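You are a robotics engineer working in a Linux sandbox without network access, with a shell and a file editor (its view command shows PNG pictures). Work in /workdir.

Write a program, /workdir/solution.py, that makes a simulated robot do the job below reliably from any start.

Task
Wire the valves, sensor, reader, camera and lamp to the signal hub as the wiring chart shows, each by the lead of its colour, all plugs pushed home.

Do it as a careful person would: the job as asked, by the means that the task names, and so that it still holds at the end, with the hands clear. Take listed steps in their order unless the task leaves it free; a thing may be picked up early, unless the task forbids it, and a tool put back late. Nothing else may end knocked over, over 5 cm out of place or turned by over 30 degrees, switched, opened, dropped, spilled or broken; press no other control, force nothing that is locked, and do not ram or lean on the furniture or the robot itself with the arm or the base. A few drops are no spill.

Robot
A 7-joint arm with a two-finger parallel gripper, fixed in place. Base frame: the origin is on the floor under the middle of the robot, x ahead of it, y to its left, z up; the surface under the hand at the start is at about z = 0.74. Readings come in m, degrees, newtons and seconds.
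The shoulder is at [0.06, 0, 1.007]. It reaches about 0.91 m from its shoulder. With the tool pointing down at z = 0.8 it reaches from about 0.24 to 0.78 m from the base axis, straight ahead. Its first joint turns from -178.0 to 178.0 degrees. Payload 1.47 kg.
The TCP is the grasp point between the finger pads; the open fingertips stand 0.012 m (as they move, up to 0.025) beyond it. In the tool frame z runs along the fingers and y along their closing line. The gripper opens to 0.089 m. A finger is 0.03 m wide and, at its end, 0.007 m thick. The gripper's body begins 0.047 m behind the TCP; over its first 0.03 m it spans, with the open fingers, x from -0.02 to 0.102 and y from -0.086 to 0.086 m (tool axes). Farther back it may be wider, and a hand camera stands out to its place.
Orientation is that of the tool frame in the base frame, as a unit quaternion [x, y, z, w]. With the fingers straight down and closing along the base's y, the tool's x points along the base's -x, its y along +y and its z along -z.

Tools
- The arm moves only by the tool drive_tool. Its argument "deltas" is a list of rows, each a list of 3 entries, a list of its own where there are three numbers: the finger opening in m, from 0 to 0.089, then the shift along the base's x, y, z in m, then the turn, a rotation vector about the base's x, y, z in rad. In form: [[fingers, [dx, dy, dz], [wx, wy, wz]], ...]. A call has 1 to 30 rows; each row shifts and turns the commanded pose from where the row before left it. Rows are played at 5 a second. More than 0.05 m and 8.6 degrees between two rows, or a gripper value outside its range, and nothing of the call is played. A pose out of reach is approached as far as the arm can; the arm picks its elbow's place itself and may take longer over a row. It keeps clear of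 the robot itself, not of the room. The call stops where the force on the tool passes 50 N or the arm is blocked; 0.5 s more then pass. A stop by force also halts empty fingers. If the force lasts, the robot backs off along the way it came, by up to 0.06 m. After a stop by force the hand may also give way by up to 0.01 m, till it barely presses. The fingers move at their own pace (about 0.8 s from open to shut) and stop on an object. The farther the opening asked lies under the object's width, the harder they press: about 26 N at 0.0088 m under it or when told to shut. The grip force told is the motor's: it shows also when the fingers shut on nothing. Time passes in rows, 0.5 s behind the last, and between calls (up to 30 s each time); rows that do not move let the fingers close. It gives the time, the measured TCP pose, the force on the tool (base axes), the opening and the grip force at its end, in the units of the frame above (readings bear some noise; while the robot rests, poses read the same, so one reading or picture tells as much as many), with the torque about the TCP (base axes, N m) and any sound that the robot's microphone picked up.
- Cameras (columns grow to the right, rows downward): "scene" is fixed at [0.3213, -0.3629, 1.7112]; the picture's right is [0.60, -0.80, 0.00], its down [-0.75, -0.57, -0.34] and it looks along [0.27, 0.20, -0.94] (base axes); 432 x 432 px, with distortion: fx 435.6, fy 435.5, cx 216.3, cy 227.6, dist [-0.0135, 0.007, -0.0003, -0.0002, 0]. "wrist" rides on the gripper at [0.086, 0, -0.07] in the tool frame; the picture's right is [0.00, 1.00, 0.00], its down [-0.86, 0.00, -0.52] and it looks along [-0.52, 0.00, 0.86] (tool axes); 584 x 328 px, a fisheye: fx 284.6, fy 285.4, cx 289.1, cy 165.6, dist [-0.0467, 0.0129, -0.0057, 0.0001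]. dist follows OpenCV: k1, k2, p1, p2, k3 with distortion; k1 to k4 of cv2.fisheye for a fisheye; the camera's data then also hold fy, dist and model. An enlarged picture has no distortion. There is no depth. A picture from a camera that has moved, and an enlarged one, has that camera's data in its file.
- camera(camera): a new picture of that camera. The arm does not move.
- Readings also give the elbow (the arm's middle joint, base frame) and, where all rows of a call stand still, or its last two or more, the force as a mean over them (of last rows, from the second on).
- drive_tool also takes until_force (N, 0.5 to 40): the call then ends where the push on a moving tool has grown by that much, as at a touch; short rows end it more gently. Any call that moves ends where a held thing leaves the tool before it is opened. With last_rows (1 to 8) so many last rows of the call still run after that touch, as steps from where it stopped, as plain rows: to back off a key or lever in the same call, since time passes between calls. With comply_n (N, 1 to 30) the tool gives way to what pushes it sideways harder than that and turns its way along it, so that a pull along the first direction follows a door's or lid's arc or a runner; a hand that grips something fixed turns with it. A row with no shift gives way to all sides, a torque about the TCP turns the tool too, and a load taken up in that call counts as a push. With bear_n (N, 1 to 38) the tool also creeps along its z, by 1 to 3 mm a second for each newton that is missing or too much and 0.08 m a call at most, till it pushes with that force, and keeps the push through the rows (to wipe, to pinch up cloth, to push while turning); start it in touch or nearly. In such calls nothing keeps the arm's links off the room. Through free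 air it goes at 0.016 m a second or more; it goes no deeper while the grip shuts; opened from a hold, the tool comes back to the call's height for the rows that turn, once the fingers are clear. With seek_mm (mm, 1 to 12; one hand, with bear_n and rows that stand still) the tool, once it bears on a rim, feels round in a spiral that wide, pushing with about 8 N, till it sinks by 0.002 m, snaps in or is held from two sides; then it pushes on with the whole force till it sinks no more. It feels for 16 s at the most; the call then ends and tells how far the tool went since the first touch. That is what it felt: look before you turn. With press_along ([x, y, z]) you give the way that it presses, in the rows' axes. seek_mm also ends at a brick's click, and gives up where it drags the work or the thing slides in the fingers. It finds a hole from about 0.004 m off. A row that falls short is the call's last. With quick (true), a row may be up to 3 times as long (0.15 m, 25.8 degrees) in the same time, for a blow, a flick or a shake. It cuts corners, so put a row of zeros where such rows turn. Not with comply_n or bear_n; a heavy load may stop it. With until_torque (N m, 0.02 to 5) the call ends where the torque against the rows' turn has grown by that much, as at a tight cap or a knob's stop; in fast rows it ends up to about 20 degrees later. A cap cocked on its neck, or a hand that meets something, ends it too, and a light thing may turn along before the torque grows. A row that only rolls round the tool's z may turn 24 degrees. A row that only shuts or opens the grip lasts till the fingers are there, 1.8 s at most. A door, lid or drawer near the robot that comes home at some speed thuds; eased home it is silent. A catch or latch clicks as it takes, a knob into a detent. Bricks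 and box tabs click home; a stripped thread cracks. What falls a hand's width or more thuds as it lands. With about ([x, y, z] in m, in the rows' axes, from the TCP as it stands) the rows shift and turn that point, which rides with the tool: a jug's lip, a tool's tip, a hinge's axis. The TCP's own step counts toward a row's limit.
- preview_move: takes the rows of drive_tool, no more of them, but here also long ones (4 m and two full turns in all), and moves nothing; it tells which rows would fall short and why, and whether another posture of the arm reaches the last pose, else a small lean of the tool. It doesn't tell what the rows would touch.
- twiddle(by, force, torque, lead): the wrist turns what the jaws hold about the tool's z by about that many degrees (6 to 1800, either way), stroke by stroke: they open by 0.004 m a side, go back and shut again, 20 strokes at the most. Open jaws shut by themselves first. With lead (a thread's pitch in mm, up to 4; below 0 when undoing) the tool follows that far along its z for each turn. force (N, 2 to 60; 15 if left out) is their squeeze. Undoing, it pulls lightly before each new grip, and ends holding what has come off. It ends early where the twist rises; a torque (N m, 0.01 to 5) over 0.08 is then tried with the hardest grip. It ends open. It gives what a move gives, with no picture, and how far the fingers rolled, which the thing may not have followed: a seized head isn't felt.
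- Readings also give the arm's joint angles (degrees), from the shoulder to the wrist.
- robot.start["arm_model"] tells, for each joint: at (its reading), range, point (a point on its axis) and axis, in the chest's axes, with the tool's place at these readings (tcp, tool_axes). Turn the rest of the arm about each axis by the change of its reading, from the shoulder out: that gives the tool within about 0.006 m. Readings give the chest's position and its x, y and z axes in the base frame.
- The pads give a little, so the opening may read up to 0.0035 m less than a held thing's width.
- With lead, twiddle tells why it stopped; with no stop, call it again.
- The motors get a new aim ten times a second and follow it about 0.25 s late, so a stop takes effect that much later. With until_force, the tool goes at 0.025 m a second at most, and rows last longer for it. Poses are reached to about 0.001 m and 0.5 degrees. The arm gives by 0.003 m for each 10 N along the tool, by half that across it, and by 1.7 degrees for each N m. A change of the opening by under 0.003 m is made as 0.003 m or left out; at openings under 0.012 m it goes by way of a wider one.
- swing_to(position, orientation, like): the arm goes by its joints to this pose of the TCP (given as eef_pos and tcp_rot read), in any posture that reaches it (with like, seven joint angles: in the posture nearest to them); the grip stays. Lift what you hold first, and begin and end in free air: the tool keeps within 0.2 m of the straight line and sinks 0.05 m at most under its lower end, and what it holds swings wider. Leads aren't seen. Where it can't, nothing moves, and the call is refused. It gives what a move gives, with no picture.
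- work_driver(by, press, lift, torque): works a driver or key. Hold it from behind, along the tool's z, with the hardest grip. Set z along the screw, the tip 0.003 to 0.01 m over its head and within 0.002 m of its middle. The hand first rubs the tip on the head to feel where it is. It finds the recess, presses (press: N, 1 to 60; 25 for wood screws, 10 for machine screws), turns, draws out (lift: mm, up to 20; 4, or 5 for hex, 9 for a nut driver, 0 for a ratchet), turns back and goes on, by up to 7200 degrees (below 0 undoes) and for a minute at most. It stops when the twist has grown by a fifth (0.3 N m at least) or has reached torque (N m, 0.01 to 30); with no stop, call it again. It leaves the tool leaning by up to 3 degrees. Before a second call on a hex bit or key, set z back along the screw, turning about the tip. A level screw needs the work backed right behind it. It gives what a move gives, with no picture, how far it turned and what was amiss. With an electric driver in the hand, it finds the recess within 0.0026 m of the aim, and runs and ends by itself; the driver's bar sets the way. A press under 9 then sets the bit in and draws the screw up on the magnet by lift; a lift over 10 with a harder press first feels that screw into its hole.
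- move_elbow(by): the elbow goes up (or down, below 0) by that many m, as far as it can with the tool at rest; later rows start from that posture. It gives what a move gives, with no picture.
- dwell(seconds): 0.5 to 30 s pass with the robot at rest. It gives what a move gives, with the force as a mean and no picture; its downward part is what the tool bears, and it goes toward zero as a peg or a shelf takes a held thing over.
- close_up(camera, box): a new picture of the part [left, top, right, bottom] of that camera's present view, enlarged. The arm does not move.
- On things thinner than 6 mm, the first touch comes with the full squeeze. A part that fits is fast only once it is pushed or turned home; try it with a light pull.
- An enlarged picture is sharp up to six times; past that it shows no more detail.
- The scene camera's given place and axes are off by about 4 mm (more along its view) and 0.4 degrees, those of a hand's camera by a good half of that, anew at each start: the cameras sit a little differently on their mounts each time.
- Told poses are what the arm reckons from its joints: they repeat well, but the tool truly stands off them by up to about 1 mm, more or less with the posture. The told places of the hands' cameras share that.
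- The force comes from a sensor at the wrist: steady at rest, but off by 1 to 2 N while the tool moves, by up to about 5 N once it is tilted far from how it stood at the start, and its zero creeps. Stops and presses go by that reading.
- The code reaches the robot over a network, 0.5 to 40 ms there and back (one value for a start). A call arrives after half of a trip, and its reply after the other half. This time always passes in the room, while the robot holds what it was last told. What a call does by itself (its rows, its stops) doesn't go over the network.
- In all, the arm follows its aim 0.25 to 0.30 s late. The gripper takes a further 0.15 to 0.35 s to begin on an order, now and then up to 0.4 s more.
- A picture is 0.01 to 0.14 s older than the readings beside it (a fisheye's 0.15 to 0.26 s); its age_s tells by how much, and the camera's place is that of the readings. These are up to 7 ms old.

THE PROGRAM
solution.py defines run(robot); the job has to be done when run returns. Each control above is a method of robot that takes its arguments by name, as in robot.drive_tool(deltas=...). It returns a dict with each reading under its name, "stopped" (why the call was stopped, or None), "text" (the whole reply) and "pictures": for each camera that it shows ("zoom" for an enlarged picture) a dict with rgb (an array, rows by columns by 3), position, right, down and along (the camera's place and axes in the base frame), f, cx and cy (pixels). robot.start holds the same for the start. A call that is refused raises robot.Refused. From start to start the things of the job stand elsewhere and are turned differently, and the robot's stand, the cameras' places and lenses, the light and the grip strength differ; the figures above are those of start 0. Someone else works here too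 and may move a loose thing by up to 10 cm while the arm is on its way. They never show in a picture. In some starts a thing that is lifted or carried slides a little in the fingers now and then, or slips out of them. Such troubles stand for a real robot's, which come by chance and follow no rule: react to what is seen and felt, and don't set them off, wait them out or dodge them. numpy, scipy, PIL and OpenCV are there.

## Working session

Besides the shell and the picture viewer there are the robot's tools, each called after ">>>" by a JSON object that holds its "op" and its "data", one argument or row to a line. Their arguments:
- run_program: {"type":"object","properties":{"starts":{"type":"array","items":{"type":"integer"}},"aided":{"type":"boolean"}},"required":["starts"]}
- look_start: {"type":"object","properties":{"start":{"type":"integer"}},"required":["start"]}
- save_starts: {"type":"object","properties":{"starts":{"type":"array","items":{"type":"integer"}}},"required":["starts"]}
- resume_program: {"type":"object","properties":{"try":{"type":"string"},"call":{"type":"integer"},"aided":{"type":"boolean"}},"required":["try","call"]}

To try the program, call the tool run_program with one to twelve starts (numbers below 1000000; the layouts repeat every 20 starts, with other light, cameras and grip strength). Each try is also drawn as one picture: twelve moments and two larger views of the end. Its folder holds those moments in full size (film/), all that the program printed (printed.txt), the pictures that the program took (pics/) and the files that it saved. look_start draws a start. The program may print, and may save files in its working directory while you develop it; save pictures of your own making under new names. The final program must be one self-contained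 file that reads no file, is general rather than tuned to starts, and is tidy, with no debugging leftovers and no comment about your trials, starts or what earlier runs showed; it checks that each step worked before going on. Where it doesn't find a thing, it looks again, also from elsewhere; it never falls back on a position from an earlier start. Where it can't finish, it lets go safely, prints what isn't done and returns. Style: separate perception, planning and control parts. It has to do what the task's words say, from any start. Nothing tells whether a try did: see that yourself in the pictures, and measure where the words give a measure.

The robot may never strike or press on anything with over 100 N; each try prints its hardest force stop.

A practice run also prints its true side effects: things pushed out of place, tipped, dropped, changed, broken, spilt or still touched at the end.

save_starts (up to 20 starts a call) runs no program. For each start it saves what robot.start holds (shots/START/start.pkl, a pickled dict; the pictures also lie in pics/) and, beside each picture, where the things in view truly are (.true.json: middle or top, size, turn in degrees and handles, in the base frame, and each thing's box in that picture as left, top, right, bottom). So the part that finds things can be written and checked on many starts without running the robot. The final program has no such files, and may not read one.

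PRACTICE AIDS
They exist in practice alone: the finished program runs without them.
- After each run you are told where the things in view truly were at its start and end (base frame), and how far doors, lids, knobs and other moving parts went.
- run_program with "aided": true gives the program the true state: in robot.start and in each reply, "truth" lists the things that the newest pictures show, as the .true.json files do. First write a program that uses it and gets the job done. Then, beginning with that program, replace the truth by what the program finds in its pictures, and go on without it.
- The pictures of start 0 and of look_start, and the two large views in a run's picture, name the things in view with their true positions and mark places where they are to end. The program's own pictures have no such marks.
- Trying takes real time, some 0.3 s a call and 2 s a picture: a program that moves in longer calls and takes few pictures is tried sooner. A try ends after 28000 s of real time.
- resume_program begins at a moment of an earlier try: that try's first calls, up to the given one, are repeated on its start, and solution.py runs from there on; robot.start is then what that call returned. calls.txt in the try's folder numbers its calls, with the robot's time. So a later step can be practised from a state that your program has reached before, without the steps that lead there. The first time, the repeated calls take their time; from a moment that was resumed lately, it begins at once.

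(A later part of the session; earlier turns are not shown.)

```bash
cd /workdir && cat src/65_handle.py src/70_job.py
```

```text
# ======================================================================================
# Control: handling a plug
# ======================================================================================

ENTER_FORCE = 10.0
ENTERED = 0.003
CATCH = 0.0055
PUSH_FORCES = (22.0, 32.0)
SEARCHES = (0.003, 0.005)
YIELD = 0.00032
TOW_HEIGHT = 0.03
CARRY_HEIGHT = 0.068


class Handling:
    """One plug from the grip to the letting go, which ends the with-block. After trouble on the way
    it is laid back first. held is its pose in the tool's frame."""

    def __init__(self, hand, rail, lead):
        self.hand, self.rail, self.lead = hand, rail, lead
        self.held = self.refuge = None

    def __enter__(self):
        return self

    def __exit__(self, trouble, *_):
        hand = self.hand
        if trouble and self.refuge is not None:
            attempt(self.lay, self.refuge, CARRY_HEIGHT)
        if hand.opening == SHUT:
            hand.set_fingers(hand.width + RELEASE_GAP)
        hand.move(hand.pose @ shift(z=-0.065), stride=0.02)

    @property
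    def plug(self):
        return self.hand.pose @ self.held

    @property
    def gripping(self):
        return self.hand.width > 0.003

    @property
    def place(self):
        """The plug's pose in the rail's frame."""
        return invert(self.rail.pose) @ self.plug

    def take(self, plug, grip):
        """Come down around a plug and shut the fingers on it."""
        hand, lead = self.hand, self.lead
        hand.opening = grip.opening
        hand.move(grip.tool @ shift(z=-0.07), grip.tool @ shift(z=-0.055), stride=0.02, rest=0)
        hand.feel(grip.tool @ shift(z=-0.022), force=4.0)
        for force in (3.0, 6.0):
            if hand.feel(frame(grip.tool[:3, 3], hand.pose[:3, :3]), force=force, stride=0.003):
                break
            if (invert(grip.tool) @ hand.pose)[2, 3] > -0.005:
                hand.move(hand.pose @ shift(z=-0.0004 * force))
                break
        else:
            raise Trouble(f"a finger came down on something beside the {lead.colour} plug")
        hand.set_fingers(SHUT)
        thinner, thicker = (0.004, 0.004) if grip.on_boot else (0.0015, 0.00075)
        if not -thinner < hand.width - grip.thickness < thicker:
            raise Trouble(f"the fingers did not shut on the {lead.colour} plug alone")
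        held = invert(hand.pose) @ plug
        self.held = shift(held[0, 3], 0.0, held[2, 3]) @ turn("y", np.degrees(np.arctan2(-held[2, 0], held[0, 0])))
        self.refuge = self.rail.lying(plug @ shift(-0.04 * (plug[2, 3] > self.rail.table + 0.03)))

    def tool_for(self, place):
        return self.rail.pose @ place @ invert(self.held)

    def lead_along(self, *places, force=6.0):
        """Take the plug through poses in the rail's frame, stopping if it is lost or its cord holds it back."""
        if not self.hand.feel(*map(self.tool_for, places), force=force, stride=0.02):
            raise Trouble(f"the {self.lead.colour} plug was lost or held back on its way")

    def lay(self, spot, height):
        """Carry the plug at a height over the table to a spot and lower it there, or where the way ends."""
        here, there, up = self.place, invert(self.rail.pose) @ spot, height - SOCKET_HEIGHT
        self.refuge = None
        try:
            if self.gripping:
                self.lead_along(level((min(here[0, 3], -0.03), here[1, 3], up), yaw_of(here)),
                                level((*there[:2, 3], up), yaw_of(there)), frame((*there[:2, 3], up), there[:3, :3]))
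        finally:
            if self.gripping:
                self.hand.feel(frame((0.0, 0.0, spot[2, 3] - self.plug[2, 3])) @ self.hand.pose, force=3.0)
            self.lead.note([self.rail.lying(self.plug)])

    def draw_back(self):
        """Pull a plug that is held by its boot out from between its neighbours."""
        self.lead_along(self.place @ shift(z=0.006), self.place @ shift(-0.04, 0.0, 0.008))

    def carry(self, socket):
        """Bring the plug over the other plugs to its socket."""
        here, up = self.place, CARRY_HEIGHT - SOCKET_HEIGHT
        before, along = -self.lead.kind.tip - 0.021, self.rail.along(socket.pose)
        back = min(here[0, 3], before - 0.01)
        self.lead_along(level((back, here[1, 3], up), yaw_of(here)), shift(back, along, up), shift(before, along, up))
        if self.hand.heard("pop"):
            raise Trouble(f"the hand with the {self.lead.colour} plug caught a cord and pulled that cord's plug out")

    def touch_housing(self, socket):
        """Learn how far the plug stands out of the fingers by touching the housing under a socket with its tip."""
        tip, along = self.lead.kind.tip, self.rail.along(socket.pose)
        self.lead_along(shift(-tip - 0.021, along, -0.012))
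        if self.hand.feel(self.tool_for(shift(0.012 - tip, along, -0.012)), force=3.0, stride=0.0015):
            raise Trouble(f"the {self.lead.colour} plug has slid too far into the fingers")
        self.held = self.held @ shift(-tip - self.place[0, 3])
        self.hand.move(self.plug @ shift(-0.01) @ invert(self.held), stride=0.005, rest=0)

    def aim(self, socket, touched):
        """From just before and below a socket, measure the plug in the fingers and the mouth in one picture.
        Gives the mouth's pose."""
        hand, lead = self.hand, self.lead
        self.lead_along(shift(-lead.kind.tip - 0.021, self.rail.along(socket.pose), -0.009))
        hand.drive([STILL])
        view = hand.look_closely(apply(self.plug, (-0.008, 0.0, 0.004)), 0.038)
        plug, share = fit_held_plug(view, self.plug, lead, touched)
        room = clearance(socket.pose @ invert(plug) @ hand.pose, hand.width, rail_boxes(self.rail, but=socket))
        if share < 0.25 or room < 0.0 or abs(hand.width - lead.kind.width) > 0.002:
            raise Trouble(f"the {lead.colour} plug does not sit well in the fingers")
        self.held = invert(hand.pose) @ plug
        mouth = measure_mouth(view, socket.pose, 0.004)
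        return socket.pose if mouth is None else mouth[0]

    def push_home(self, mouth, search):
        """Set the plug's tip into a mouth, feeling round for it by search where it meets the rim, and push.
        Gives whether it snapped in, and how far it stayed out."""
        hand, tip, inward = self.hand, self.lead.kind.tip, mouth[:3, 0]

        def outcome():
            return hand.heard("snap"), -(invert(mouth) @ self.plug)[0, 3]

        def push(rows, force, **feeling):
            hand.drive([STILL] * rows, bear_n=force, press_along=list(inward), **feeling)
            return outcome()

        hand.move(mouth @ shift(-tip - 0.013) @ invert(self.held), stride=0.01)
        for gap in (0.008, 0.003):
            hand.slide(self.held @ shift(tip), mouth @ shift(-gap))
        free = hand.force
        hand.forget("snap")
        snapped, gap = push(7, ENTER_FORCE)
        if not snapped and gap > CATCH:
            self.give_way(free - ENTER_FORCE * inward, 2.0)
            snapped, gap = outcome()
        if not snapped and gap > tip - ENTERED:
            snapped, gap = push(2, PUSH_FORCES[0], seek_mm=round(1000 * search))
        for force in PUSH_FORCES:
            if not snapped and gap < tip - ENTERED:
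                snapped, gap = push(9, force)
        self.give_way(free - 1.5 * inward, 3.5)
        return snapped, gap

    def give_way(self, wanted, tolerance):
        """Yield to the force on the tool until it is the wanted one. That frees a tip which the arm's
        springiness has pressed aside, and keeps the arm from springing when it lets go."""
        for _ in range(4):
            load = self.hand.force - wanted
            if np.linalg.norm(load) < tolerance:
                return
            self.hand.drive([(YIELD * load, np.zeros(3)), STILL, STILL])

    def withdraw(self):
        """Pull the plug straight back until its tip is clear of the housing. Its own pop is no news."""
        another_popped = self.hand.heard("pop")
        self.lead_along(shift(min(-self.lead.kind.tip - 0.008 - self.place[0, 3], 0.0)) @ self.place, force=25.0)
        if not another_popped:
            self.hand.forget("pop")

    def insert(self, socket):
        """Aim the plug and push it until it snaps in or is felt to be all the way in."""
        for again, search in enumerate(SEARCHES):
            if again:
                self.touch_housing(socket)
            snapped, gap = self.push_home(self.aim(socket, touched=again > 0), search)
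            if snapped or (again and -0.005 < gap < 0.0005):
                return
            self.withdraw()
        raise Trouble(f"the {self.lead.colour} plug did not go into {socket.name}")


# ======================================================================================
# The job
# ======================================================================================

ROUNDS = 5
MOVES_PER_ROUND = 40
SETBACKS_PER_ROUND = 3
TOW_COST = 0.9
UNPLUG_COST = 1.45
HOME_GAP = 0.001


class Wiring:
    """Plugs the leads in, one end after the other, and sees that they stay in."""

    def __init__(self, hand, rail, leads):
        self.hand, self.rail, self.leads = hand, rail, leads
        self.lookout = Lookout(hand, rail, leads)

    # ---- moves ----

    def handling(self, lead, *tools):
        self.hand.take_posture(choose_posture(tools, self.hand.posture))
        return Handling(self.hand, self.rail, lead)

    def plug_in(self, step, grip):
        """Take a loose plug and push it into its socket."""
        step.socket.grips.append(grip)
        with self.handling(step.lead, grip.tool, step.socket.pose @ invert(step.plug) @ grip.tool) as handling:
            handling.take(step.plug, grip)
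            step.lead.forget(step.plug)
            handling.carry(step.socket)
            handling.insert(step.socket)
        self.confirm(step.lead, step.socket)

    def tow(self, around, grip, table_map, cords_to_come=()):
        """Move a loose plug to where it is easier to take."""
        step, cords = around.step, list(present_cords(self.leads).values())
        others = [other for other in steps_of(self.leads, self.rail) if other.plug is not step.plug]
        step.socket.tows += 1
        step.socket.grips.append(grip)
        posture = choose_posture([grip.tool], self.hand.posture)
        spot = plan_spot(step, others, grip, [*cords, *cords_to_come], around.boxes, table_map, posture)
        with self.handling(step.lead, grip.tool) as handling:
            handling.take(step.plug, grip)
            step.lead.forget(step.plug)
            if grip.on_boot:
                handling.draw_back()
            height = CARRY_HEIGHT if crosses(cords, step.plug, spot) else TOW_HEIGHT
            handling.lay(spot @ roll_for(step, grip, posture), height)

    def unplug(self, lead, socket, table_map):
        """Pull a plug out again and lay it aside, because its cord hangs over another."""
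        others, grip = steps_of(self.leads, self.rail), seated_grip(socket.pose, lead)
        cords = [cord for (owner, _), cord in present_cords(self.leads).items() if owner is not lead]
        boxes = rail_boxes(self.rail, but=socket)
        for other in others:
            boxes += plug_boxes(other.plug, other.lead.kind.width)
        socket.unplugs += 1
        spot = plan_spot(Step(lead, socket.pose, socket), others, grip, cords, boxes, table_map,
                         choose_posture([grip.tool], self.hand.posture))
        with self.handling(lead, grip.tool) as handling:
            handling.take(socket.pose, grip)
            socket.filled = socket.home = False
            handling.withdraw()
            handling.lay(spot, CARRY_HEIGHT)

    def reseat(self, lead, socket, plug):
        """Pull out a plug that does not sit right and push it in anew."""
        grip = seated_grip(plug, lead)
        with self.handling(lead, grip.tool) as handling:
            handling.take(plug, grip)
            socket.filled = socket.home = False
            handling.withdraw()
            handling.insert(socket)
        self.confirm(lead, socket)

    # ---- checks ----

    def examine(self, lead, socket):
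        """See whether there is a plug in a socket and whether it is home. Gives its pose, or None."""
        plug = self.lookout.plug_at(lead, socket)
        socket.filled = plug is not None
        socket.home = socket.filled and socket.gap(plug) < HOME_GAP
        return plug

    def confirm(self, lead, socket):
        """See that a plug which was just pushed in is home."""
        socket.filled = True
        self.examine(lead, socket)
        if not socket.home:
            raise Trouble(f"the {lead.colour} plug does not show home in {socket.name}")

    def check(self, lead, socket):
        """Put a socket's plug right if it has crept out. True where it was home."""
        plug = self.examine(lead, socket)
        if socket.filled and not socket.home:
            self.reseat(lead, socket, plug)
            return False
        return socket.home

    def audit(self, wanted):
        """Check the wanted sockets from right to left. True where all their plugs were home."""
        pairs = [(lead, socket) for lead in self.leads for socket in lead.sockets if wanted(lead, socket)]
        pairs.sort(key=lambda pair: self.rail.along(pair[1].pose))
        return all([attempt(self.check, lead, socket) for lead, socket in pairs])

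    # ---- choices ----

    def serve(self, step, table_map):
        """Plug a step's plug in, or clear the way for that, whichever promises more."""
        socket, options = step.socket, []
        around = attempt(self.lookout.inspect, step)
        blocker = worst_cover(self.leads, step, around.hanging if around else {})
        if around:
            if not step.on_side and (grip := plan_grip(around)):
                options.append((grip.cost, self.plug_in, (step, grip)))
            if grip := plan_tow(around):
                options.append((grip.cost + TOW_COST + 0.4 * socket.tows, self.tow, (around, grip, table_map)))
        elif step.lead.nearest(step.plug) is not step.plug:
            raise Trouble(f"the {step.lead.colour} plug has to be looked at anew")
        elif not blocker:
            step.lead.forget(step.plug)
        if blocker and (around or socket.setbacks):
            cost = UNPLUG_COST + 0.5 * blocker[1].unplugs - 0.1 * socket.setbacks
            options.append((cost, self.unplug, (*blocker, table_map)))
        if not options:
            raise Trouble(f"the {step.lead.colour} plug cannot be taken as it lies")
        _, move, arguments = min(options, key=lambda option: option[0])
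        move(*arguments)

    def make_way(self, step, table_map, cords_to_come):
        """Move a plug from under where cords are going to hang."""
        around = self.lookout.inspect(step)
        grip = plan_tow(around)
        if grip is None or grip.cost > UNPLUG_COST:
            raise Trouble(f"there is no room to move the {step.lead.colour} plug aside")
        self.tow(around, grip, table_map, cords_to_come)

    def steps(self, patience):
        return [step for step in steps_of(self.leads, self.rail) if step.socket.setbacks < patience]

    def advance(self, patience):
        """Plan, look where the plan begins and plan again until the two agree; then make one move."""
        table_map = looked_at = None
        for _ in range(3):
            plan = Plan(self.steps(patience), self.hand.pose)
            step = plan.threatened() or plan.steps[0]
            if table_map and apart(step.plug, looked_at) < 0.06:
                break
            looked_at, table_map = step.plug, self.lookout.look_down(step.plug[:3, 3])
        step.plug = step.lead.nearest(step.plug)
        try:
            if step is plan.steps[0]:
                self.serve(step, table_map)
            else:
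                self.make_way(step, table_map, plan.next_cords())
        except Trouble:
            step.socket.setbacks += 1
            raise

    def work_round(self, patience):
        """Make moves until no plug is left that has had fewer setbacks than patience allows."""
        missing = 0
        for _ in range(MOVES_PER_ROUND):
            if self.hand.heard("pop"):
                self.hand.forget("pop")
                self.audit(lambda _, socket: socket.filled)
            if sum(lead.missing for lead in self.leads) > missing:
                attempt(self.lookout.scan_table)
                self.audit(lambda lead, socket: lead.missing and not socket.filled)
            missing = sum(lead.missing for lead in self.leads)
            if not self.steps(patience):
                return
            attempt(self.advance, patience)

    def run(self):
        for number in range(1, ROUNDS + 1):
            self.work_round(number * SETBACKS_PER_ROUND)
            if self.audit(lambda *_: True):
                return


def run(robot):
    hand = Hand(robot)
    found = next(filter(None, (attempt(survey, hand, offset) for offset in (0.0, 0.03, -0.03, 0.06))), None)
    if found is None:
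        print("Not done: the sockets and the chart could not be made out, so nothing is wired.")
    else:
        rail, leads = found
        Wiring(hand, rail, leads).run()
        missing = [f"the {lead.colour} plug into {socket.name}"
                   for lead in leads for socket in lead.sockets if not socket.home]
        print(f"Not done: {', '.join(missing)}." if missing else "All plugs are home.")
    attempt(hand.retire)
```

```bash
cd /workdir && cat src/60_hand.py src/62_look.py dev/tail.py build.sh
```

```text
# ======================================================================================
# Control: the hand
# ======================================================================================

SHUT = 0.0
STILL = ([0.0] * 3, [0.0] * 3)
SWING_PLACE = (0.44, 0.0, 1.03)
SWING_VARIANTS = ((0.0, 0.0, 20), (0.03, 0.02, 15), (-0.03, 0.04, 25), (0.05, 0.06, 20), (0.0, 0.0, 10))


class OutOfReach(Trouble):
    """The arm stopped short of a pose."""


class Hand:
    """The arm, the gripper and the camera on it."""

    def __init__(self, robot):
        self.robot = robot
        self.reading = robot.start
        self.opening = WIDE_OPEN
        self.posture = None
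        self.wide = View(robot.start["pictures"]["wrist"])
        self.mount = invert(self.pose) @ self.wide.told
        self.mount_error = np.zeros(6)
        self.balance = np.ones(3)
        self.sounds = []

    @property
    def pose(self):
        return frame(self.reading["eef_pos"], Rotation.from_quat(self.reading["tcp_rot"]).as_matrix())

    @property
    def force(self):
        return np.array(self.reading.get("mean force", self.reading["force"]), float)

    @property
    def width(self):
        return self.reading["opening"]

    def call(self, control, **arguments):
        """Use one of the robot's controls, and keep what was heard meanwhile."""
        try:
            reply = getattr(self.robot, control)(**arguments)
        except self.robot.Refused as refusal:
            raise Trouble(f"the robot refused: {refusal}") from refusal
        self.sounds += [line for line in reply["text"].splitlines() if line.startswith("heard")]
        return reply

    def heard(self, sound):
        return any(sound in line for line in self.sounds)

    def forget(self, sound):
        self.sounds = [line.replace(sound, "") for line in self.sounds]

    def drive(self, steps, **options):
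        """Play rows of a shift and a turn. False where the robot stopped them early."""
        rows = [[float(self.opening), list(map(float, move)), list(map(float, spin))] for move, spin in steps]
        for first in range(0, len(rows), 30):
            self.reading = self.call("drive_tool", deltas=rows[first:first + 30], **options)
            if "out of reach" in self.reading["text"]:
                self.posture = None
                raise OutOfReach("a pose is out of reach")
            if self.reading["stopped"]:
                return False
        return True

    def steps(self, waypoints, stride, swivel):
        steps = []
        for start, end in zip((self.pose, *waypoints), waypoints):
            move, spin = end[:3, 3] - start[:3, 3], rotation_between(start, end)
            count = int(max(np.linalg.norm(move) / stride, np.degrees(np.linalg.norm(spin)) / swivel)) + 1
            steps += [(move / count, spin / count)] * count
        return steps

    def move(self, *waypoints, stride=0.04, rest=1):
        """Go through free air."""
        if not self.drive(self.steps(waypoints, stride, 7.0) + [STILL] * rest):
            raise Trouble(f"the arm was stopped: {self.reading['stopped']}")

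    def feel(self, *waypoints, force, stride=0.005):
        """Go slowly until the way ends or something resists. True where the way was free."""
        return self.drive(self.steps(waypoints, stride, 3.0), until_force=force)

    def slide(self, held, target):
        """Shift, without turning, until something held is at a place. The joints then keep their
        direction, and their play does not show."""
        self.move(frame(target[:3, 3] - (self.pose @ held)[:3, 3]) @ self.pose, stride=0.005)

    def set_fingers(self, opening):
        self.opening = opening
        self.drive([STILL] * 3)

    def retire(self):
        """Go high over the table and well back from the rail."""
        away = frame((-0.04 * (self.pose[0, 3] > 0.52), 0.0, max(0.92 - self.pose[2, 3], 0.0)))
        self.move(away @ self.pose, frame(SWING_PLACE) @ leaning(20), rest=0)

    def take_posture(self, posture):
        """Bring the elbow to one side. The arm does not find a way from every place."""
        if posture is self.posture:
            return
        self.retire()
        for ahead, up, lean in SWING_VARIANTS:
            position = np.add(SWING_PLACE, (ahead, 0.0, up)).tolist()
            orientation = Rotation.from_matrix(leaning(lean)[:3, :3]).as_quat().tolist()
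            try:
                self.reading = self.call("swing_to", position=position, orientation=orientation, like=list(posture))
            except Trouble:
                self.move(frame(position) @ leaning(lean), rest=0)
            else:
                self.posture = posture
                return
        raise Trouble("the arm could not change its posture")

    def travel(self, tool):
        """Go to a pose with empty fingers, over the top of the plugs and cords, and come to rest for a picture.
        For that it will do to come near."""
        self.take_posture(choose_posture([tool], self.posture))
        try:
            self.move(tool, rest=2)
        except OutOfReach:
            self.drive([STILL] * 2)

    def viewpoint(self, point, span, lean, yaw, rise=0.0):
        """The tool's pose from which a point shows span away, rise degrees above the picture's middle."""
        tool = turn("z", yaw) @ leaning(lean)
        seen = apply(tool @ self.mount @ turn("x", rise), [0.0, 0.0, span])
        return frame(np.asarray(point) - seen) @ tool

    def view_of(self, reply):
        return View(next(iter(reply["pictures"].values())), self.mount_error, self.balance)

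    def look(self):
        return self.view_of(self.call("camera", camera="wrist"))

    def look_closely(self, point, radius):
        """An enlarged picture of what lies within a radius of a point."""
        camera = self.pose @ self.mount @ nudge(self.mount_error)
        half = int(np.clip(radius * self.wide.focal[0] / distance(camera, frame(point)), 50, 160))
        column, row = np.clip(self.wide.project(point, camera), half, self.wide.size - half).astype(int).tolist()
        box = [column - half, row - half, column + half, row + half]
        return self.view_of(self.call("close_up", camera="wrist", box=box))


# ======================================================================================
# Control: looking
# ======================================================================================

SCAN_PLACES = ((-0.11, -0.24), (-0.11, 0.0), (-0.11, 0.22), (-0.06, 0.11), (-0.06, -0.12), (-0.2, -0.36),
               (-0.24, -0.14), (-0.24, 0.14), (-0.2, 0.36), (-0.05, 0.34), (-0.05, -0.36))
FAINT_PLUG = 0.5


def survey(hand, offset):
    """Find the sockets, calibrate the camera on them and read the chart. Gives the rail and the leads.
    offset shifts the places from which it looks."""
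    hand.opening, hand.mount_error, hand.balance = WIDE_OPEN, np.zeros(6), np.ones(3)
    for across in (-0.04, 0.12, -0.16):
        hand.travel(hand.viewpoint((0.70, across + offset, TABLE_GUESS + SOCKET_HEIGHT), 0.34, 25, 0))
        face = find_hub(hand.look())
        if face is not None:
            break
    else:
        raise Trouble("the hub was not found")

    def look_at(place, span, lean, yaw, radius):
        point = apply(face, place)
        hand.travel(hand.viewpoint(point + [0.0, offset, 0.0], span, lean, yaw_of(face) + yaw, rise=6.0))
        return hand.look_closely(point, radius)

    chart = look_at((0.14, 0.0, 0.15), 0.46, 45, 0, 0.23)
    views = [look_at((0.0, across, 0.0), span, lean, yaw, 0.15) for across, span, lean, yaw in (
        (0.0, 0.32, 44, 0), (0.0, 0.22, 28, 0), (0.0, 0.30, 3, 0), (0.0, 0.27, 28, -32), (0.23, 0.25, 33, 0),
        (-0.23, 0.25, 33, 0), (0.0, 0.27, 28, 35))]
    _, face, places, _ = calibrate(views, face, HUB_PLACES)
    face = face @ shift(y=places.mean())
    places = list(places - places.mean())
    for pose, _ in itertools.chain(*(scan_face(view, face) for view in views)):
        place = (invert(face) @ pose)[1, 3]
        if np.abs(np.subtract(places, place)).min() > 0.02:
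            places.append(place)
    hand.mount_error, face, places, kinds = calibrate(views, face, places)
    hand.balance = white_balance(views[1], face)
    sockets = [Socket(face @ shift(y=place), kind) for place, kind in zip(places, kinds)]
    rail = Rail(face, sockets[:len(HUB_PLACES)], [socket for socket in sockets[len(HUB_PLACES):] if socket.kind])
    for number, socket in enumerate(rail.hub, 1):
        socket.name = f"hub {number}"
    chart.pose = chart.told @ nudge(hand.mount_error)
    chart.rgb *= hand.balance
    rows = read_chart(chart, rail)
    if len(rows) != len(rail.hub) or len(rows) > len(rail.devices):
        raise Trouble("the chart's rows and the devices' sockets do not tally")
    leads = match_chart(rows, rail, views)
    rail.devices = [socket for socket in rail.devices if any(socket in lead.sockets for lead in leads)]
    return rail, leads


class Lookout:
    """Takes the camera to what has to be seen, and keeps track of the loose plugs."""

    def __init__(self, hand, rail, leads):
        self.hand, self.rail, self.leads = hand, rail, leads

    def look_down(self, point):
        """Map the table around a point, from as steeply above as the arm can, and note the plugs on it."""
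        point = (min(point[0], self.rail.pose[0, 3] - 0.05), point[1], self.rail.table)
        self.hand.opening = 0.03
        self.hand.travel(self.hand.viewpoint(point, 0.27, least_lean(point), bearing(point), rise=12.0))
        table_map = TableMap(self.hand.look(), self.rail)
        for lead in self.leads:
            lead.note(table_map.loose_plugs(lead))
        return table_map

    def look_into_doubts(self, lead, table_map):
        """Enlarge what may be a lead's missing plug. Notes it if it is, and gives what still shows only faintly."""
        doubts = []
        for _, pose in [entry for entry in table_map.sightings(lead) if lead.is_new(entry[1])][:2]:
            if lead.missing:
                closer = TableMap(self.hand.look_closely(pose[:3, 3], 0.065), self.rail)
                lead.note(closer.loose_plugs(lead))
                doubts += [(score, lead, pose) for score, pose in closer.sightings(lead) if score > FAINT_PLUG]
        return doubts

    def scan_table(self):
        """Look over the table from one place after another until no loose plug is missing.
        At last the best of the faint sightings have to do."""
        doubts = []
        for place in SCAN_PLACES:
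            if any(lead.missing for lead in self.leads):
                table_map = self.look_down(apply(self.rail.pose, (*place, 0.0)))
                for lead in self.leads:
                    doubts += self.look_into_doubts(lead, table_map) if lead.missing else []
        for _, lead, pose in sorted(doubts, key=lambda doubt: -doubt[0]):
            if lead.missing and lead.is_new(pose):
                lead.note([pose])

    def views_of(self, step):
        """Enlarged pictures of a lying plug from above, from aside and from behind. Setbacks vary the places."""
        hand, tries = self.hand, step.socket.setbacks
        middle = apply(step.plug, (-0.03, 0.0, 0.0))
        lean = max(least_lean(middle), 12.0)
        behind = frame((0.0, 0.0, 0.075)) @ tool_around(step.plug, self.rail.table, 0.02, lean)
        if not in_reach(behind) or clearance(behind, hand.opening, rail_boxes(self.rail)) < 0.005:
            behind = hand.viewpoint(middle, 0.2, lean, bearing(middle), rise=6.0)
        posture = choose_posture([behind, step.socket.pose @ leaning(lean)], hand.posture)
        hand.take_posture(posture if room_to_turn(posture, [behind]) > 0 else choose_posture([behind], hand.posture))
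        aside = np.array([0.0, np.copysign(0.1, middle[1]) * (-1) ** tries, 0.0])
        beside = hand.viewpoint(middle - aside, 0.22, lean, bearing(middle - aside), rise=12.0)
        above = hand.viewpoint(middle + 0.15 * (tries % 3) * aside, 0.25, least_lean(middle), bearing(middle), 14.0)
        views = []
        for tool in (beside, above, behind):
            hand.travel(tool)
            views.append(hand.look_closely(middle, 0.065))
        return [views[1], views[0], views[2]]

    def inspect(self, step):
        """Measure a step's plug, and give its surroundings."""
        rail, lead, views = self.rail, step.lead, self.views_of(step)
        maps = [TableMap(view, rail) for view in views]
        nearby = [pose for _, pose in maps[0].sightings(lead)
                  if lead.nearest(pose) is step.plug and apart(pose, step.plug) < 0.03]
        guess = max([*nearby[:1], step.plug], key=lambda pose: fit_plug(views[:1], pose, lead, ON_TABLE)[1])
        plug, share = fit_lying_plug(views, guess, lead, rail)
        if share < 0.4:
            if not nearby:
                lead.forget(step.plug)
            lead.note([pose for pose in maps[0].loose_plugs(lead) if apart(pose, step.plug) > SAME_PLUG])
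            raise Trouble(f"the {lead.colour} plug is not where it seemed to be")
        lead.forget(step.plug)
        step.on_side, boxes = lies_on_side(plug), rail_boxes(rail)
        step.plug = plug = flattened(plug) if step.on_side else plug
        for other in self.leads:
            found = [pose for pose in maps[0].loose_plugs(other) if apart(pose, plug) > SAME_PLUG]
            other.note([plug] + found if other is lead else found)
            for pose in other.last_seen:
                if pose is not plug:
                    pose = fit_plug(views[:1], pose, other, ON_TABLE)[0] if apart(pose, plug) < 0.06 else pose
                    boxes += plug_boxes(pose, other.kind.width)
        return Surroundings(step, rail, boxes, maps)

    def plug_at(self, lead, socket):
        """The pose of the lead's plug in a socket, seen from above or else from behind. None where none shows."""
        hand, middle = self.hand, apply(socket.pose, (-0.02, 0.0, 0.0))
        for tool in (hand.viewpoint(middle, 0.22, least_lean(middle * 1.04) + 2, self.rail.yaw, rise=14.0),
                     frame((-0.01, 0.0, 0.07)) @ tool_around(socket.pose, 0.0, 0.02, BEST_LEAN)):
            hand.travel(tool)
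            view = hand.look_closely(middle, 0.04)
            mouth = measure_band(view, socket.pose)
            plug, share = fit_seated_plug(view, mouth, lead)
            if share > 0.55:
                return socket.pose @ invert(mouth) @ plug
        return None




# ---- development logging ----
import pickle as _pickle, time as _time, traceback as _tb
np.set_printoptions(precision=3, suppress=True, linewidth=200)
_T0 = _time.time(); _N = [0]; _PIC = [0]; _COL = [None]
def _show(p):
    e = Rotation.from_matrix(p[:3, :3]).as_euler('ZYX', degrees=True)
    return f'({p[0,3]*1e3:.1f},{p[1,3]*1e3:.1f},{p[2,3]*1e3:.1f} y{e[0]:.1f} p{e[1]:.1f} r{e[2]:.1f})'
def _sock(s): return 'H' + s.name[-1] if s.name.startswith('hub') else 'D'
def _fmt(x):
    if isinstance(x, np.ndarray) and x.shape == (4, 4): return _show(x)
    if isinstance(x, Grip): return f'Grip({_show(x.tool @ invert(leaning(0)))} o{x.opening*1e3:.1f} t{x.thickness*1e3:.1f} c{x.cost:.2f})'
    if isinstance(x, Surroundings): return f'{x.lead.colour}@{_show(x.plug)}' + ''.join(f' hang-{c}{v:.1f}' for c, v in x.hanging.items() if v > .1)
    if isinstance(x, Lead): return x.colour
    if isinstance(x, Step): return f'{x.lead.colour}@{_show(x.plug)}->{_sock(x.socket)}'
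    if isinstance(x, Socket): return _sock(x)
    if isinstance(x, (list, tuple)): return '[' + ', '.join(_fmt(y) for y in x[:6]) + (f' ..{len(x)}' if len(x) > 6 else '') + ']'
    if isinstance(x, (float, np.floating)): return f'{x:.4f}'
    if isinstance(x, np.ndarray) and x.size > 20: return f'<{x.shape}>'
    if isinstance(x, (str, int, bool, np.bool_, np.ndarray, type(None))): return str(x)
    if isinstance(x, View): return f'pic{getattr(x, "n", "?")}'
    return type(x).__name__
class _Robot:
    def __init__(s, r): s.r = r; s.start = r.start; s.Refused = r.Refused
    def __getattr__(s, name):
        def call(**kw):
            t = _time.time(); rep = getattr(s.r, name)(**kw); _N[0] += 1
            opts = {k: v for k, v in kw.items() if k not in ('deltas', 'press_along', 'orientation', 'camera')}
            line = f'    #{_N[0]} {name} {len(kw.get("deltas", ""))} {opts} {_time.time() - t:.1f}s'
            if 'eef_pos' in rep:
                T = frame(rep['eef_pos'], Rotation.from_quat(rep['tcp_rot']).as_matrix())
                line += f' t={rep.get("time_s")} {_show(T @ invert(leaning(0)))} F{np.array(rep.get("mean force", rep["force"]))} o{rep["opening"]*1e3:.1f} j{np.round(rep["joint angles"]).astype(int)}'
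            known = ('time_s', 'eef_pos', 'tcp_rot', 'force', 'mean force', 'moment', 'opening', 'grip_force', 'joint angles', 'elbow', 'chest', 'joints allow')
            if not rep.get('pictures'): line += ' ' + ' | '.join(l for l in rep['text'].split('\n') if not l.startswith(known))
            if rep.get('stopped'): line += ' STOPPED ' + str(rep['stopped'])
            for c, p in (rep.get('pictures') or {}).items():
                p = dict(p); _PIC[0] = _N[0]; cv2.imwrite(f'p{_N[0]:04d}.png', p.pop('rgb')[..., ::-1]); _pickle.dump(p, open(f'p{_N[0]:04d}.pkl', 'wb'))
            if rep.get('pictures') and 'truth' in rep:
                _pickle.dump(rep['truth'], open(f't{_N[0]:04d}.pkl', 'wb'))
                if _COL[0]: line += ' TRUE ' + ' '.join(f"({t['centre'][0]*1e3:.0f},{t['centre'][1]*1e3:.0f},{t['centre'][2]*1e3:.0f} y{t.get('yaw',-90)+90:.0f} t{t.get('tilt')})" for t in rep['truth'] if t['name'] == _COL[0] + ' plug')
            print(line, flush=True)
            return rep
        return call
_view_of = Hand.view_of
def _vo(self, reply):
    v = _view_of(self, reply); v.n = _PIC[0]; return v
Hand.view_of = _vo
_DEPTH = [0]
def _trace(owner, name, enter=False, quiet=False):
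    f = owner.get(name) if isinstance(owner, dict) else getattr(owner, name, None)
    if f is None: return
    def g(*a, **k):
        if enter and len(a) > 1 and isinstance(a[1], Lead): _COL[0] = a[1].colour
        if enter and len(a) > 1 and isinstance(a[1], Step): _COL[0] = a[1].lead.colour
        if enter: print(f'> {name} {_fmt(a[1:])} [{_time.time() - _T0:.0f}s]', flush=True)
        t = _time.process_time(); _DEPTH[0] += quiet
        try: r = f(*a, **k)
        finally: _DEPTH[0] -= quiet
        if not _DEPTH[0] and (r is not None or not enter): print(f'  {name}{"" if enter else _fmt(a)[:170]} = {_fmt(r)} cpu{_time.process_time() - t:.1f}', flush=True)
        return r
    if isinstance(owner, dict): owner[name] = g
    else: setattr(owner, name, g)
for _n in ('find_hub', 'calibrate', 'read_chart', 'plan_grip', 'plan_tow', 'match_chart', 'worst_cover', 'crosses', 'fit_lying_plug', 'fit_held_plug', 'fit_seated_plug'): _trace(globals(), _n)
_trace(globals(), 'plan_spot', quiet=True)
for _c in (Wiring, Lookout, Handling):
    for _n, _f in list(vars(_c).items()):
        if callable(_f) and (not _n.startswith('_') or _n == '__exit__') and _n not in ('tool_for', 'lead_along', 'give_way', 'handling', 'steps', 'views_of'): _trace(_c, _n, enter=True)
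_Plan = Plan
class Plan(_Plan):
    def __init__(s, steps, place):
        t = _time.process_time(); super().__init__(steps, place)
        if not _DEPTH[0] and s.steps:
            v = s.threatened()
            print('  PLAN', ' '.join(f'{x.lead.colour[:3]}{_sock(x.socket)}({x.plug[0,3]*1e3:.0f},{x.plug[1,3]*1e3:.0f},{yaw_of(x.plug):.0f})' for x in s.steps), f'c{s.cost:.2f}', 'THREAT ' + _fmt(v) if v else '', f'cpu{_time.process_time() - t:.1f}', flush=True)
_advance = Wiring.advance
def _adv(self, patience):
    if _N[0] > _LIMIT: raise SystemError('time limit')
    print('  STATE', _N[0], [(l.colour, "".join(str(int(s.filled) + int(s.home)) for s in l.sockets)) for l in self.leads])
    return _advance(self, patience)
Wiring.advance = _adv
_LIMIT = 1300
_survey = survey
def survey(hand, offset):
    r = _survey(hand, offset); rail, leads = r
    print('SURVEY', _show(rail.pose), hand.mount_error * 1e3, hand.balance, [(l.colour, [(s.name, round(rail.along(s.pose), 4)) for s in l.sockets], PLUG_KINDS.index(l.kind)) for l in leads])
    _pickle.dump(dict(face=rail.pose, mount=hand.mount_error, balance=hand.balance, hand_mount=hand.mount, hub=[(s.pose, PLUG_KINDS.index(s.kind)) for s in rail.hub], dev=[(s.pose, PLUG_KINDS.index(s.kind)) for s in rail.devices],
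                      leads=[(l.colour, [rail.sockets.index(s) for s in l.sockets]) for l in leads]), open('survey.pkl', 'wb'))
    return r
_find_plugs = TableMap.find_plugs
def _fp(self, colour, width):
    r = _find_plugs(self, colour, width)
    if colour == _COL[0]: print('  find_plugs', colour, _fmt(r))
    return r
TableMap.find_plugs = _fp
_run = run
def run(robot):
    try: _run(_Robot(robot))
    except Exception: _tb.print_exc(file=__import__('sys').stdout)
    print((' ' * 1500 + '\n') + 'END', round(_time.time() - _T0), 's real')
#!/bin/bash
cd /workdir; cat src/*.py > solution.py
if [ "$1" != final ]; then cat dev/tail.py >> solution.py; fi
if [ -n "$2" ]; then cat "$2" >> solution.py; fi
python -c "import ast;ast.parse(open('solution.py').read())" && wc -l solution.py
```

```bash
cd /workdir && cat src/40_plugs.py src/10_view.py
```

```text
# ======================================================================================
# Perception: the plugs
# ======================================================================================

MAP_STEP = 0.001
CLEAR_PLUG = 0.72
FINGERS_RISE = 0.11
SHADED_RIM = 0.0001
RISES = (0.005, 0.010, 0.016, 0.024, 0.032, 0.040)


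def freedom(shifts, turns):
    """How far a plug may be from a guess, along and about its own axes, as the columns of a matrix."""
    return np.diag([*shifts, *np.radians(turns)])


ON_TABLE = freedom((0.004, 0.004, 0.0), (0.0, 0.0, 10.0))
ON_CORDS = freedom((0.004, 0.004, 0.004), (4.0, 6.0, 10.0))
IN_SOCKET = freedom((0.004, 0.001, 0.0005), (1.0, 3.0, 3.0))


@functools.cache
def plug_parts(width):
    """A plug's body, boot and first bit of cord, each as points whose convex hull it is."""
    a, b = grid(*[np.linspace(0, np.pi / 2, 6)] * 2).T
    corner = BODY_ROUNDING * np.stack([np.cos(a) * np.cos(b), np.cos(a) * np.sin(b), np.sin(a)], -1)
    core = np.array([BODY_LENGTH, width, BODY_HEIGHT]) / 2 - BODY_ROUNDING - SHADED_RIM
    body = (grid(*[(-1, 1)] * 3)[:, None] * (core + corner)).reshape(-1, 3) - [BODY_LENGTH / 2, 0, 0]
    angles = np.linspace(0, 2 * np.pi, 24, endpoint=False)

    def ring(back, radius):
        return np.stack([np.full_like(angles, -back), radius * np.cos(angles), radius * np.sin(angles)], -1)

    boot = np.vstack([ring(BODY_LENGTH, BOOT_RADII[0]), ring(PLUG_LENGTH, BOOT_RADII[1])])
    return body, boot, np.vstack([ring(PLUG_LENGTH, CORD_RADIUS), ring(PLUG_LENGTH + 0.008, CORD_RADIUS)])


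def distinct(sightings):
    """The clearest of each heap of sightings, which are (score, pose); the clearest of all comes first."""
    kept = []
    for score, pose in sorted(sightings, key=lambda sighting: -sighting[0]):
        if all(apart(pose, other) > SAME_PLUG for _, other in kept):
            kept.append((score, pose))
    return kept


class TableMap:
    """A view laid flat on the table, at the height of a lying plug's axis, and the colours in it."""

    def __init__(self, view, rail):
        self.view, self.rail = view, rail
        self.sightings = functools.cache(self.sightings)
        self.plane = rail.pose @ shift(z=BODY_HEIGHT / 2 - SOCKET_HEIGHT)
        self.camera = (invert(self.plane) @ view.pose)[:3, 3]
        self.corner = np.array([self.camera[1] + 0.35, 0.08])
        across, ahead = (self.corner[i] - np.arange(0, size, MAP_STEP) for i, size in enumerate((0.7, 0.52)))
        y, x = np.meshgrid(across, ahead)
        pixels = view.project(apply(self.plane, np.stack([x, y, np.zeros_like(x)], -1)))
        low, high = rail.ends
        housings = (x > -0.007) & (y > low - 0.03) & (y < high + 0.03)
        rise = (pixels[..., 1] - view.centre[1]) / view.focal[1]
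        self.seen = np.float32(view.shows(pixels) & ~housings & (rise < FINGERS_RISE))
        rgb = sample(view.rgb, pixels)
        table = np.median(rgb[self.seen > 0], axis=0) + 1
        self.rgb = rgb * (table.mean() / table)
        self.likeness = {name: like * self.seen for name, like in colour_likeness(self.rgb, 0.06 / MAP_STEP).items()}

    def cords(self):
        """The likenesses, but with black only in thin lines, which shadows do not make."""
        grey = self.rgb.mean(-1)
        thin = ramp(grey / (cv2.morphologyEx(grey, cv2.MORPH_CLOSE, disc(9)) + 1), 0.72, 0.55)
        return {**self.likeness, "black": cv2.morphologyEx(thin * self.likeness["black"], cv2.MORPH_OPEN, disc(3))}

    def cells(self, points):
        """Where in the map points show, as (column, row)."""
        local = apply(invert(self.plane), points)
        flat = self.camera + (local - self.camera) * self.camera[2] / (self.camera[2] - local[..., 2:])
        return (self.corner - flat[..., [1, 0]]) / MAP_STEP

    def pose_at(self, cell, yaw):
        y, x = self.corner - np.asarray(cell) * MAP_STEP
        return self.plane @ level((x, y, 0.0), yaw)

    def pattern(self, cell, yaw, width, radius=42):
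        """Weights for a plug with its body's middle at a cell: positive on it, negative around it."""
        pose = self.pose_at(cell, yaw) @ shift(BODY_LENGTH / 2)
        body, boot, cord = masks = np.zeros((3, 2 * radius + 1, 2 * radius + 1), np.uint8)
        for mask, part in zip(masks, plug_parts(width)):
            corners = np.int32(16 * (self.cells(apply(pose, part)) - cell + radius))
            cv2.fillConvexPoly(mask, cv2.convexHull(corners), 1, shift=4)
        whole = body | boot | cord
        inside = cv2.erode(whole, disc(3)) * (1.0 + 2.0 * (1 - body))
        around = cv2.dilate(body | boot, disc(11)) & ~cv2.dilate(whole, disc(3))
        return np.float32(inside / inside.sum() - around / around.sum())

    def find_plugs(self, colour, width):
        """The plugs of a colour as (score, pose), the clearest first. Other cords may lie over them."""
        crossing = cv2.dilate(np.max([self.cords[other] for other in COLOURS if other != colour], axis=0), disc(3))
        like = self.likeness[colour]
        like = np.maximum(like, crossing * cv2.morphologyEx(like, cv2.MORPH_CLOSE, disc(9)))
        labels, _ = ndimage.label(cv2.morphologyEx(np.uint8(like > 0.4), cv2.MORPH_OPEN, disc(9)))
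        padded = np.pad(like, 60)
        found = []
        for rows, columns in ndimage.find_objects(labels):
            if max(rows.stop - rows.start, columns.stop - columns.start) > 110:
                continue
            middle = np.array([columns.start + columns.stop, rows.start + rows.stop]) // 2
            patch = padded[rows.start + 8:rows.stop + 112, columns.start + 8:columns.stop + 112]
            yaws = np.arange(-180, 180, 6)
            patterns = (self.pattern(middle, yaw, width) for yaw in yaws)
            scores = np.array([cv2.matchTemplate(patch, pattern, cv2.TM_CCORR) for pattern in patterns])
            best = scores.max(0)
            for row, column in np.argwhere((best == cv2.dilate(best, disc(11))) & (best > 0.45)):
                cell = (columns.start - 10 + column, rows.start - 10 + row)
                pose = self.pose_at(cell, yaws[scores[:, row, column].argmax()])
                found.append((best[row, column], pose @ shift(BODY_LENGTH / 2)))
        return distinct(found)

    def confirmed(self, lead, score, pose):
        """A sighting; a faint one counts as clear if a plug's outline fits it."""
        if score < CLEAR_PLUG:
            fitted, share = fit_plug([self.view], pose, lead, ON_TABLE)
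            if share > 0.45:
                return CLEAR_PLUG, fitted
        return score, pose

    def sightings(self, lead):
        """What looks like a lead's plugs, as (score, pose), but for those that are in a socket."""
        middles = [apply(socket.pose, (-BODY_LENGTH / 2, 0.0, 0.0)) for socket in lead.sockets if socket.filled]
        seated = [self.pose_at(self.cells(middle), 0.0) @ shift(BODY_LENGTH / 2) for middle in middles]
        found = self.find_plugs(lead.colour, lead.kind.width) if lead.open_sockets else []
        return distinct([self.confirmed(lead, score, pose) for score, pose in found
                         if all(apart(pose, other) > 0.018 for other in seated)])

    def loose_plugs(self, lead):
        return [pose for score, pose in self.sightings(lead) if score >= CLEAR_PLUG]


def outline(view, pose, width):
    """Points of the plug, in its own frame, that lie on its outline in a view, and the normals there."""
    parts = plug_parts(width)
    flats = [np.float32(view.project(apply(pose, part))) for part in parts]
    hulls = [cv2.convexHull(flat, returnPoints=False)[:, 0] for flat in flats]
    spacing = 0.0007 * view.scale(pose)
    points, normals = [], []
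    for i in (0, 1):
        ring = np.append(hulls[i], hulls[i][0])
        lengths = np.append(0, np.cumsum(np.linalg.norm(np.diff(flats[i][ring], axis=0), axis=1)))
        marks = np.arange(0, lengths[-1], spacing)
        spots, pixels = (np.stack([np.interp(marks, lengths, axis) for axis in data[ring].T], -1)
                         for data in (parts[i], flats[i]))
        tangents = np.roll(pixels, -1, 0) - np.roll(pixels, 1, 0)
        clear = [all(cv2.pointPolygonTest(flats[j][hulls[j]], tuple(pixel), True) < -spacing
                     for j in range(3) if j != i) for pixel in pixels]
        points.append(spots[clear])
        normals.append((tangents[:, ::-1] * [1, -1] / np.linalg.norm(tangents, axis=1)[:, None])[clear])
    return np.vstack(points), np.vstack(normals)


def find_edges(view, colour, pixels, normals, reach):
    """Along each normal, the strongest edge within reach pixels at which the colour ends, and its strength."""
    steps = np.arange(-np.ceil(reach) - 3, np.ceil(reach) + 3.1, 0.5)
    profiles = sample(view.smooth, pixels[:, None] + normals[:, None] * steps[:, None])
    slope = np.gradient(np.sqrt(profiles), axis=1)[:, 6:-6]
    size = np.linalg.norm(slope, axis=2)
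    brighter = slope.sum(2) > 0
    hues = hue_likeness(profiles)
    like = hues[colour] if colour in hues else 1 - np.max(list(hues.values()), axis=0)
    inside, outside = like[:, :-12], like[:, 12:]
    if colour in hues:
        strength = size * np.maximum(inside - outside, np.where(brighter, 0.05, 0.6 * inside))
    else:
        strength = size * inside * (np.where(brighter, 1.0, 0.5) + 2 * (1 - outside))
    best = np.clip(strength.argmax(1), 1, size.shape[1] - 2)
    before, peak, after = (size[np.arange(len(best)), best + i] for i in (-1, 0, 1))
    between = np.clip((after - before) / np.maximum(4 * peak - 2 * (before + after), 1e-6), -1, 1)
    offsets = steps[6:-6][best] + 0.5 * between
    return pixels + normals * offsets[:, None], strength.max(1) * view.shows(pixels)


def fit_plug(views, guess, lead, leeway, start=np.zeros(6)):
    """The plug's pose that fits its outline in the views, and the share of the outline that is borne out.
    leeway is a freedom; start is where in it the search begins."""
    change = np.array(start, float)
    for reach in (0.003, 0.002, 0.0012, 0.0008, 0.0005, 0.0005):
        pose = guess @ nudge(leeway @ change)
        slopes, misses, trust = [], [], []
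        for view in views:
            points, normals = outline(view, pose, lead.kind.width)
            scale = view.scale(pose)
            pixels = view.project(apply(pose, points))
            edges, strength = find_edges(view, lead.colour, pixels, normals, max(reach * scale, 1.5))
            moved = [view.project(apply(guess @ nudge(leeway @ (change + 0.01 * axis)), points)) for axis in np.eye(6)]
            slopes.append((((moved - pixels) * normals).sum(-1) / (0.01 * scale)).T)
            misses.append(((edges - pixels) * normals).sum(-1) / scale)
            trust.append(ramp(strength, 0.03, 0.2))
        slopes, misses, trust = map(np.concatenate, (slopes, misses, trust))
        step = np.zeros(6)
        for _ in range(6):
            tolerance = 0.3 * reach
            weights = trust / (1 + ((misses - slopes @ step) / tolerance) ** 2) / (3 * tolerance) ** 2
            normal = slopes.T @ (slopes * weights[:, None]) + np.eye(6)
            step = np.linalg.solve(normal, slopes.T @ (weights * misses) - change)
        change += step
    return guess @ nudge(leeway @ change), float(np.mean(trust * (np.abs(misses - slopes @ step) < 0.0003)))


def best_fit(fits):
    """The fit that is borne out best; the first is the likeliest, and is given up only for a clearly better one."""
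    best = max(fits, key=lambda fit: fit[1])
    return best if best[1] > 1.15 * fits[0][1] else fits[0]


def lies_on_side(plug):
    return abs(plug[2, 2]) < 0.5


def fit_lying_plug(views, guess, lead, rail):
    """fit_plug for a loose plug: flat on the table, unless the views agree that it lies on something or
    on its side. The guess is flat and comes from the first view."""
    fits = [fit_plug(views, guess, lead, ON_CORDS)]
    ray = views[0].pose[:3, 3] - guess[:3, 3]
    others = [frame(ray * rise / ray[2]) @ guess for rise in RISES] if fits[0][1] < 0.5 else []
    if lead.kind.keyed:
        others += [pose @ turn("x", 90) for pose in (flattened(fits[0][0]), *others[:2])]
    plug, share = best_fit(fits + [fit_plug(views, pose, lead, ON_CORDS) for pose in others])
    ends = apply(plug, [(0.0, 0.0, 0.0), (-BODY_LENGTH, 0.0, 0.0)])[:, 2] - BODY_HEIGHT / 2 - rail.table
    if ends.max() > 0.0032 or lies_on_side(plug):
        return plug, share
    return fit_plug(views[-1:], rail.lying(plug), lead, ON_TABLE)


def fit_held_plug(view, guess, lead, touched):
    """fit_plug for a plug that may have slid or tipped between the fingers. One picture hardly tells how far
    away it is, so that stays as guessed; after its tip has touched a housing, its place lengthwise stays instead."""
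    sight = invert(guess)[:3] @ view.pose[:, 3] + [BODY_LENGTH / 2, 0.0, 0.0]
    slant = 0.0 if touched else np.degrees(np.arctan2(sight[2], -sight[0]))
    leeway = freedom((0.0006, 0.001, 0.003), (0.3, 4.0, 0.3))
    leeway[:3] = turn("y", slant)[:3, :3] @ leeway[:3]
    leeway[2, 4] = -0.02 * leeway[4, 4]
    starts = [(0, 0, slip, 0, tip, 0) for slip, tip in itertools.product((0, -1, 1, -2, 2), (0, -3, 3))]
    return best_fit([fit_plug([view], guess, lead, leeway, start) for start in starts])


def fit_seated_plug(view, mouth, lead):
    """fit_plug for a plug in a socket, which may stand out of it."""
    fits = [fit_plug([view], mouth, lead, IN_SOCKET, (-out, 0, 0, 0, 0, 0)) for out in (0.0, 0.75, 1.5, 2.25)]
    return max(fits, key=lambda fit: fit[1])


def clutter_at(maps, points, colours, unseen=0.0):
    """How surely something lies or hangs at each point: all maps that show it must show the same colour."""
    readings = []
    for table_map in maps:
        cells = table_map.cells(points)[None]
        likeness = np.array([sample(table_map.cords[colour], cells)[0] for colour in colours])
        readings.append(np.where(sample(table_map.seen, cells)[0] > 0.99, likeness, np.nan))
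    return np.nan_to_num(np.fmin.reduce(readings), nan=unseen).max(0)


# ======================================================================================
# Perception: pictures
# ======================================================================================

class View:
    """A picture and the camera that took it. mount_error corrects the camera's told pose."""

    def __init__(self, picture, mount_error=np.zeros(6), balance=np.ones(3)):
        self.rgb = picture["rgb"].astype(np.float32) * np.float32(balance)
        axes = np.array([picture["right"], picture["down"], picture["along"]], float).T
        self.told = frame(picture["position"], Rotation.from_matrix(axes).as_matrix())
        self.pose = self.told @ nudge(mount_error)
        self.focal = np.array([picture["f"], picture.get("fy", picture["f"])], float)
        self.centre = np.array([picture["cx"], picture["cy"]], float)
        self.fisheye = np.array(picture["dist"], float) if picture.get("model") == "fisheye" else None
        self.size = np.array(self.rgb.shape[1::-1])

    def smooth(self):
        return blur(self.rgb, 1.0)

    def scale(self, pose):
        """Pixels to a metre at a place."""
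        return self.focal[0] / distance(self.pose, pose)

    def project(self, points, pose=None):
        pose = self.pose if pose is None else pose
        local = (np.asarray(points, float) - pose[:3, 3]) @ pose[:3, :3]
        if self.fisheye is None:
            return local[..., :2] / np.maximum(local[..., 2:], 1e-6) * self.focal + self.centre
        radius = np.hypot(local[..., 0], local[..., 1]) + 1e-12
        angle = np.arctan2(radius, local[..., 2])
        bent = angle * np.polyval([*self.fisheye[::-1], 1.0], np.minimum(angle, 1.3) ** 2)
        return local[..., :2] * (bent / radius)[..., None] * self.focal + self.centre

    def shows(self, pixels, margin=1.0):
        inside = ((pixels >= margin) & (pixels <= self.size - 1 - margin)).all(-1)
        if self.fisheye is not None:
            inside &= np.linalg.norm((pixels - self.centre) / self.focal, axis=-1) < 0.95
        return inside

    def detail(self, plane, half_width, half_height):
        """Pixels to a metre on a patch of the y-z plane of a pose; none unless all of it shows."""
        corners = [(0.0, y * half_width, z * half_height) for y, z in ((1, 1), (1, -1), (-1, -1), (-1, 1))]
        pixels = self.project(apply(plane, corners))
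        area = cv2.contourArea(np.float32(pixels)) * self.shows(pixels).all()
        return np.sqrt(area / (4 * half_width * half_height))

    def resample(self, plane, columns, rows):
        """The picture as it would look on the y-z plane of a pose, and which of its pixels are seen."""
        y, z = np.meshgrid(columns, rows)
        pixels = self.project(apply(plane, np.stack([np.zeros_like(y), y, z], -1)))
        return sample(self.rgb, pixels), self.shows(pixels)


def sample(image, pixels):
    pixels = np.asarray(pixels, np.float32)
    return cv2.remap(image, pixels[..., 0], pixels[..., 1], cv2.INTER_LINEAR, borderMode=cv2.BORDER_REPLICATE)


def blur(image, sigma):
    return cv2.GaussianBlur(image, (0, 0), sigma)


def disc(diameter):
    size = int(diameter) | 1
    return cv2.getStructuringElement(cv2.MORPH_ELLIPSE, (size, size))


def ramp(value, low, high):
    return np.clip((value - low) / (high - low), 0.0, 1.0).astype(np.float32)


def hue_likeness(rgb):
    """For each bright colour, how much each pixel looks like it, from 0 to 1."""
    hue, saturation, value = cv2.split(cv2.cvtColor(np.float32(rgb) / 255, cv2.COLOR_RGB2HSV))
    vivid = ramp(saturation * value / (value + 0.04), 0.24, 0.40)
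    return {name: vivid * ramp(np.abs((hue - centre + 180) % 360 - 180), 28.0, 18.0)
            for name, centre in HUES.items()}


def colour_likeness(rgb, span):
    """hue_likeness plus black: dark against what lies within span pixels, and cooler than a shadow."""
    likeness = hue_likeness(rgb)
    grey = rgb.mean(-1)
    window = np.ones((int(span) | 1,) * 2, np.uint8)
    ground = cv2.morphologyEx(blur(grey, 1.0), cv2.MORPH_CLOSE, window)
    cool = (rgb[..., 2] - rgb[..., 0]) / (grey + 10)
    dark = ramp(grey / (ground + 1) - 1.2 * np.clip(cool, -0.1, 0.2), 0.62, 0.42)
    likeness["black"] = dark * (1 - np.max(list(likeness.values()), axis=0))
    return likeness
```

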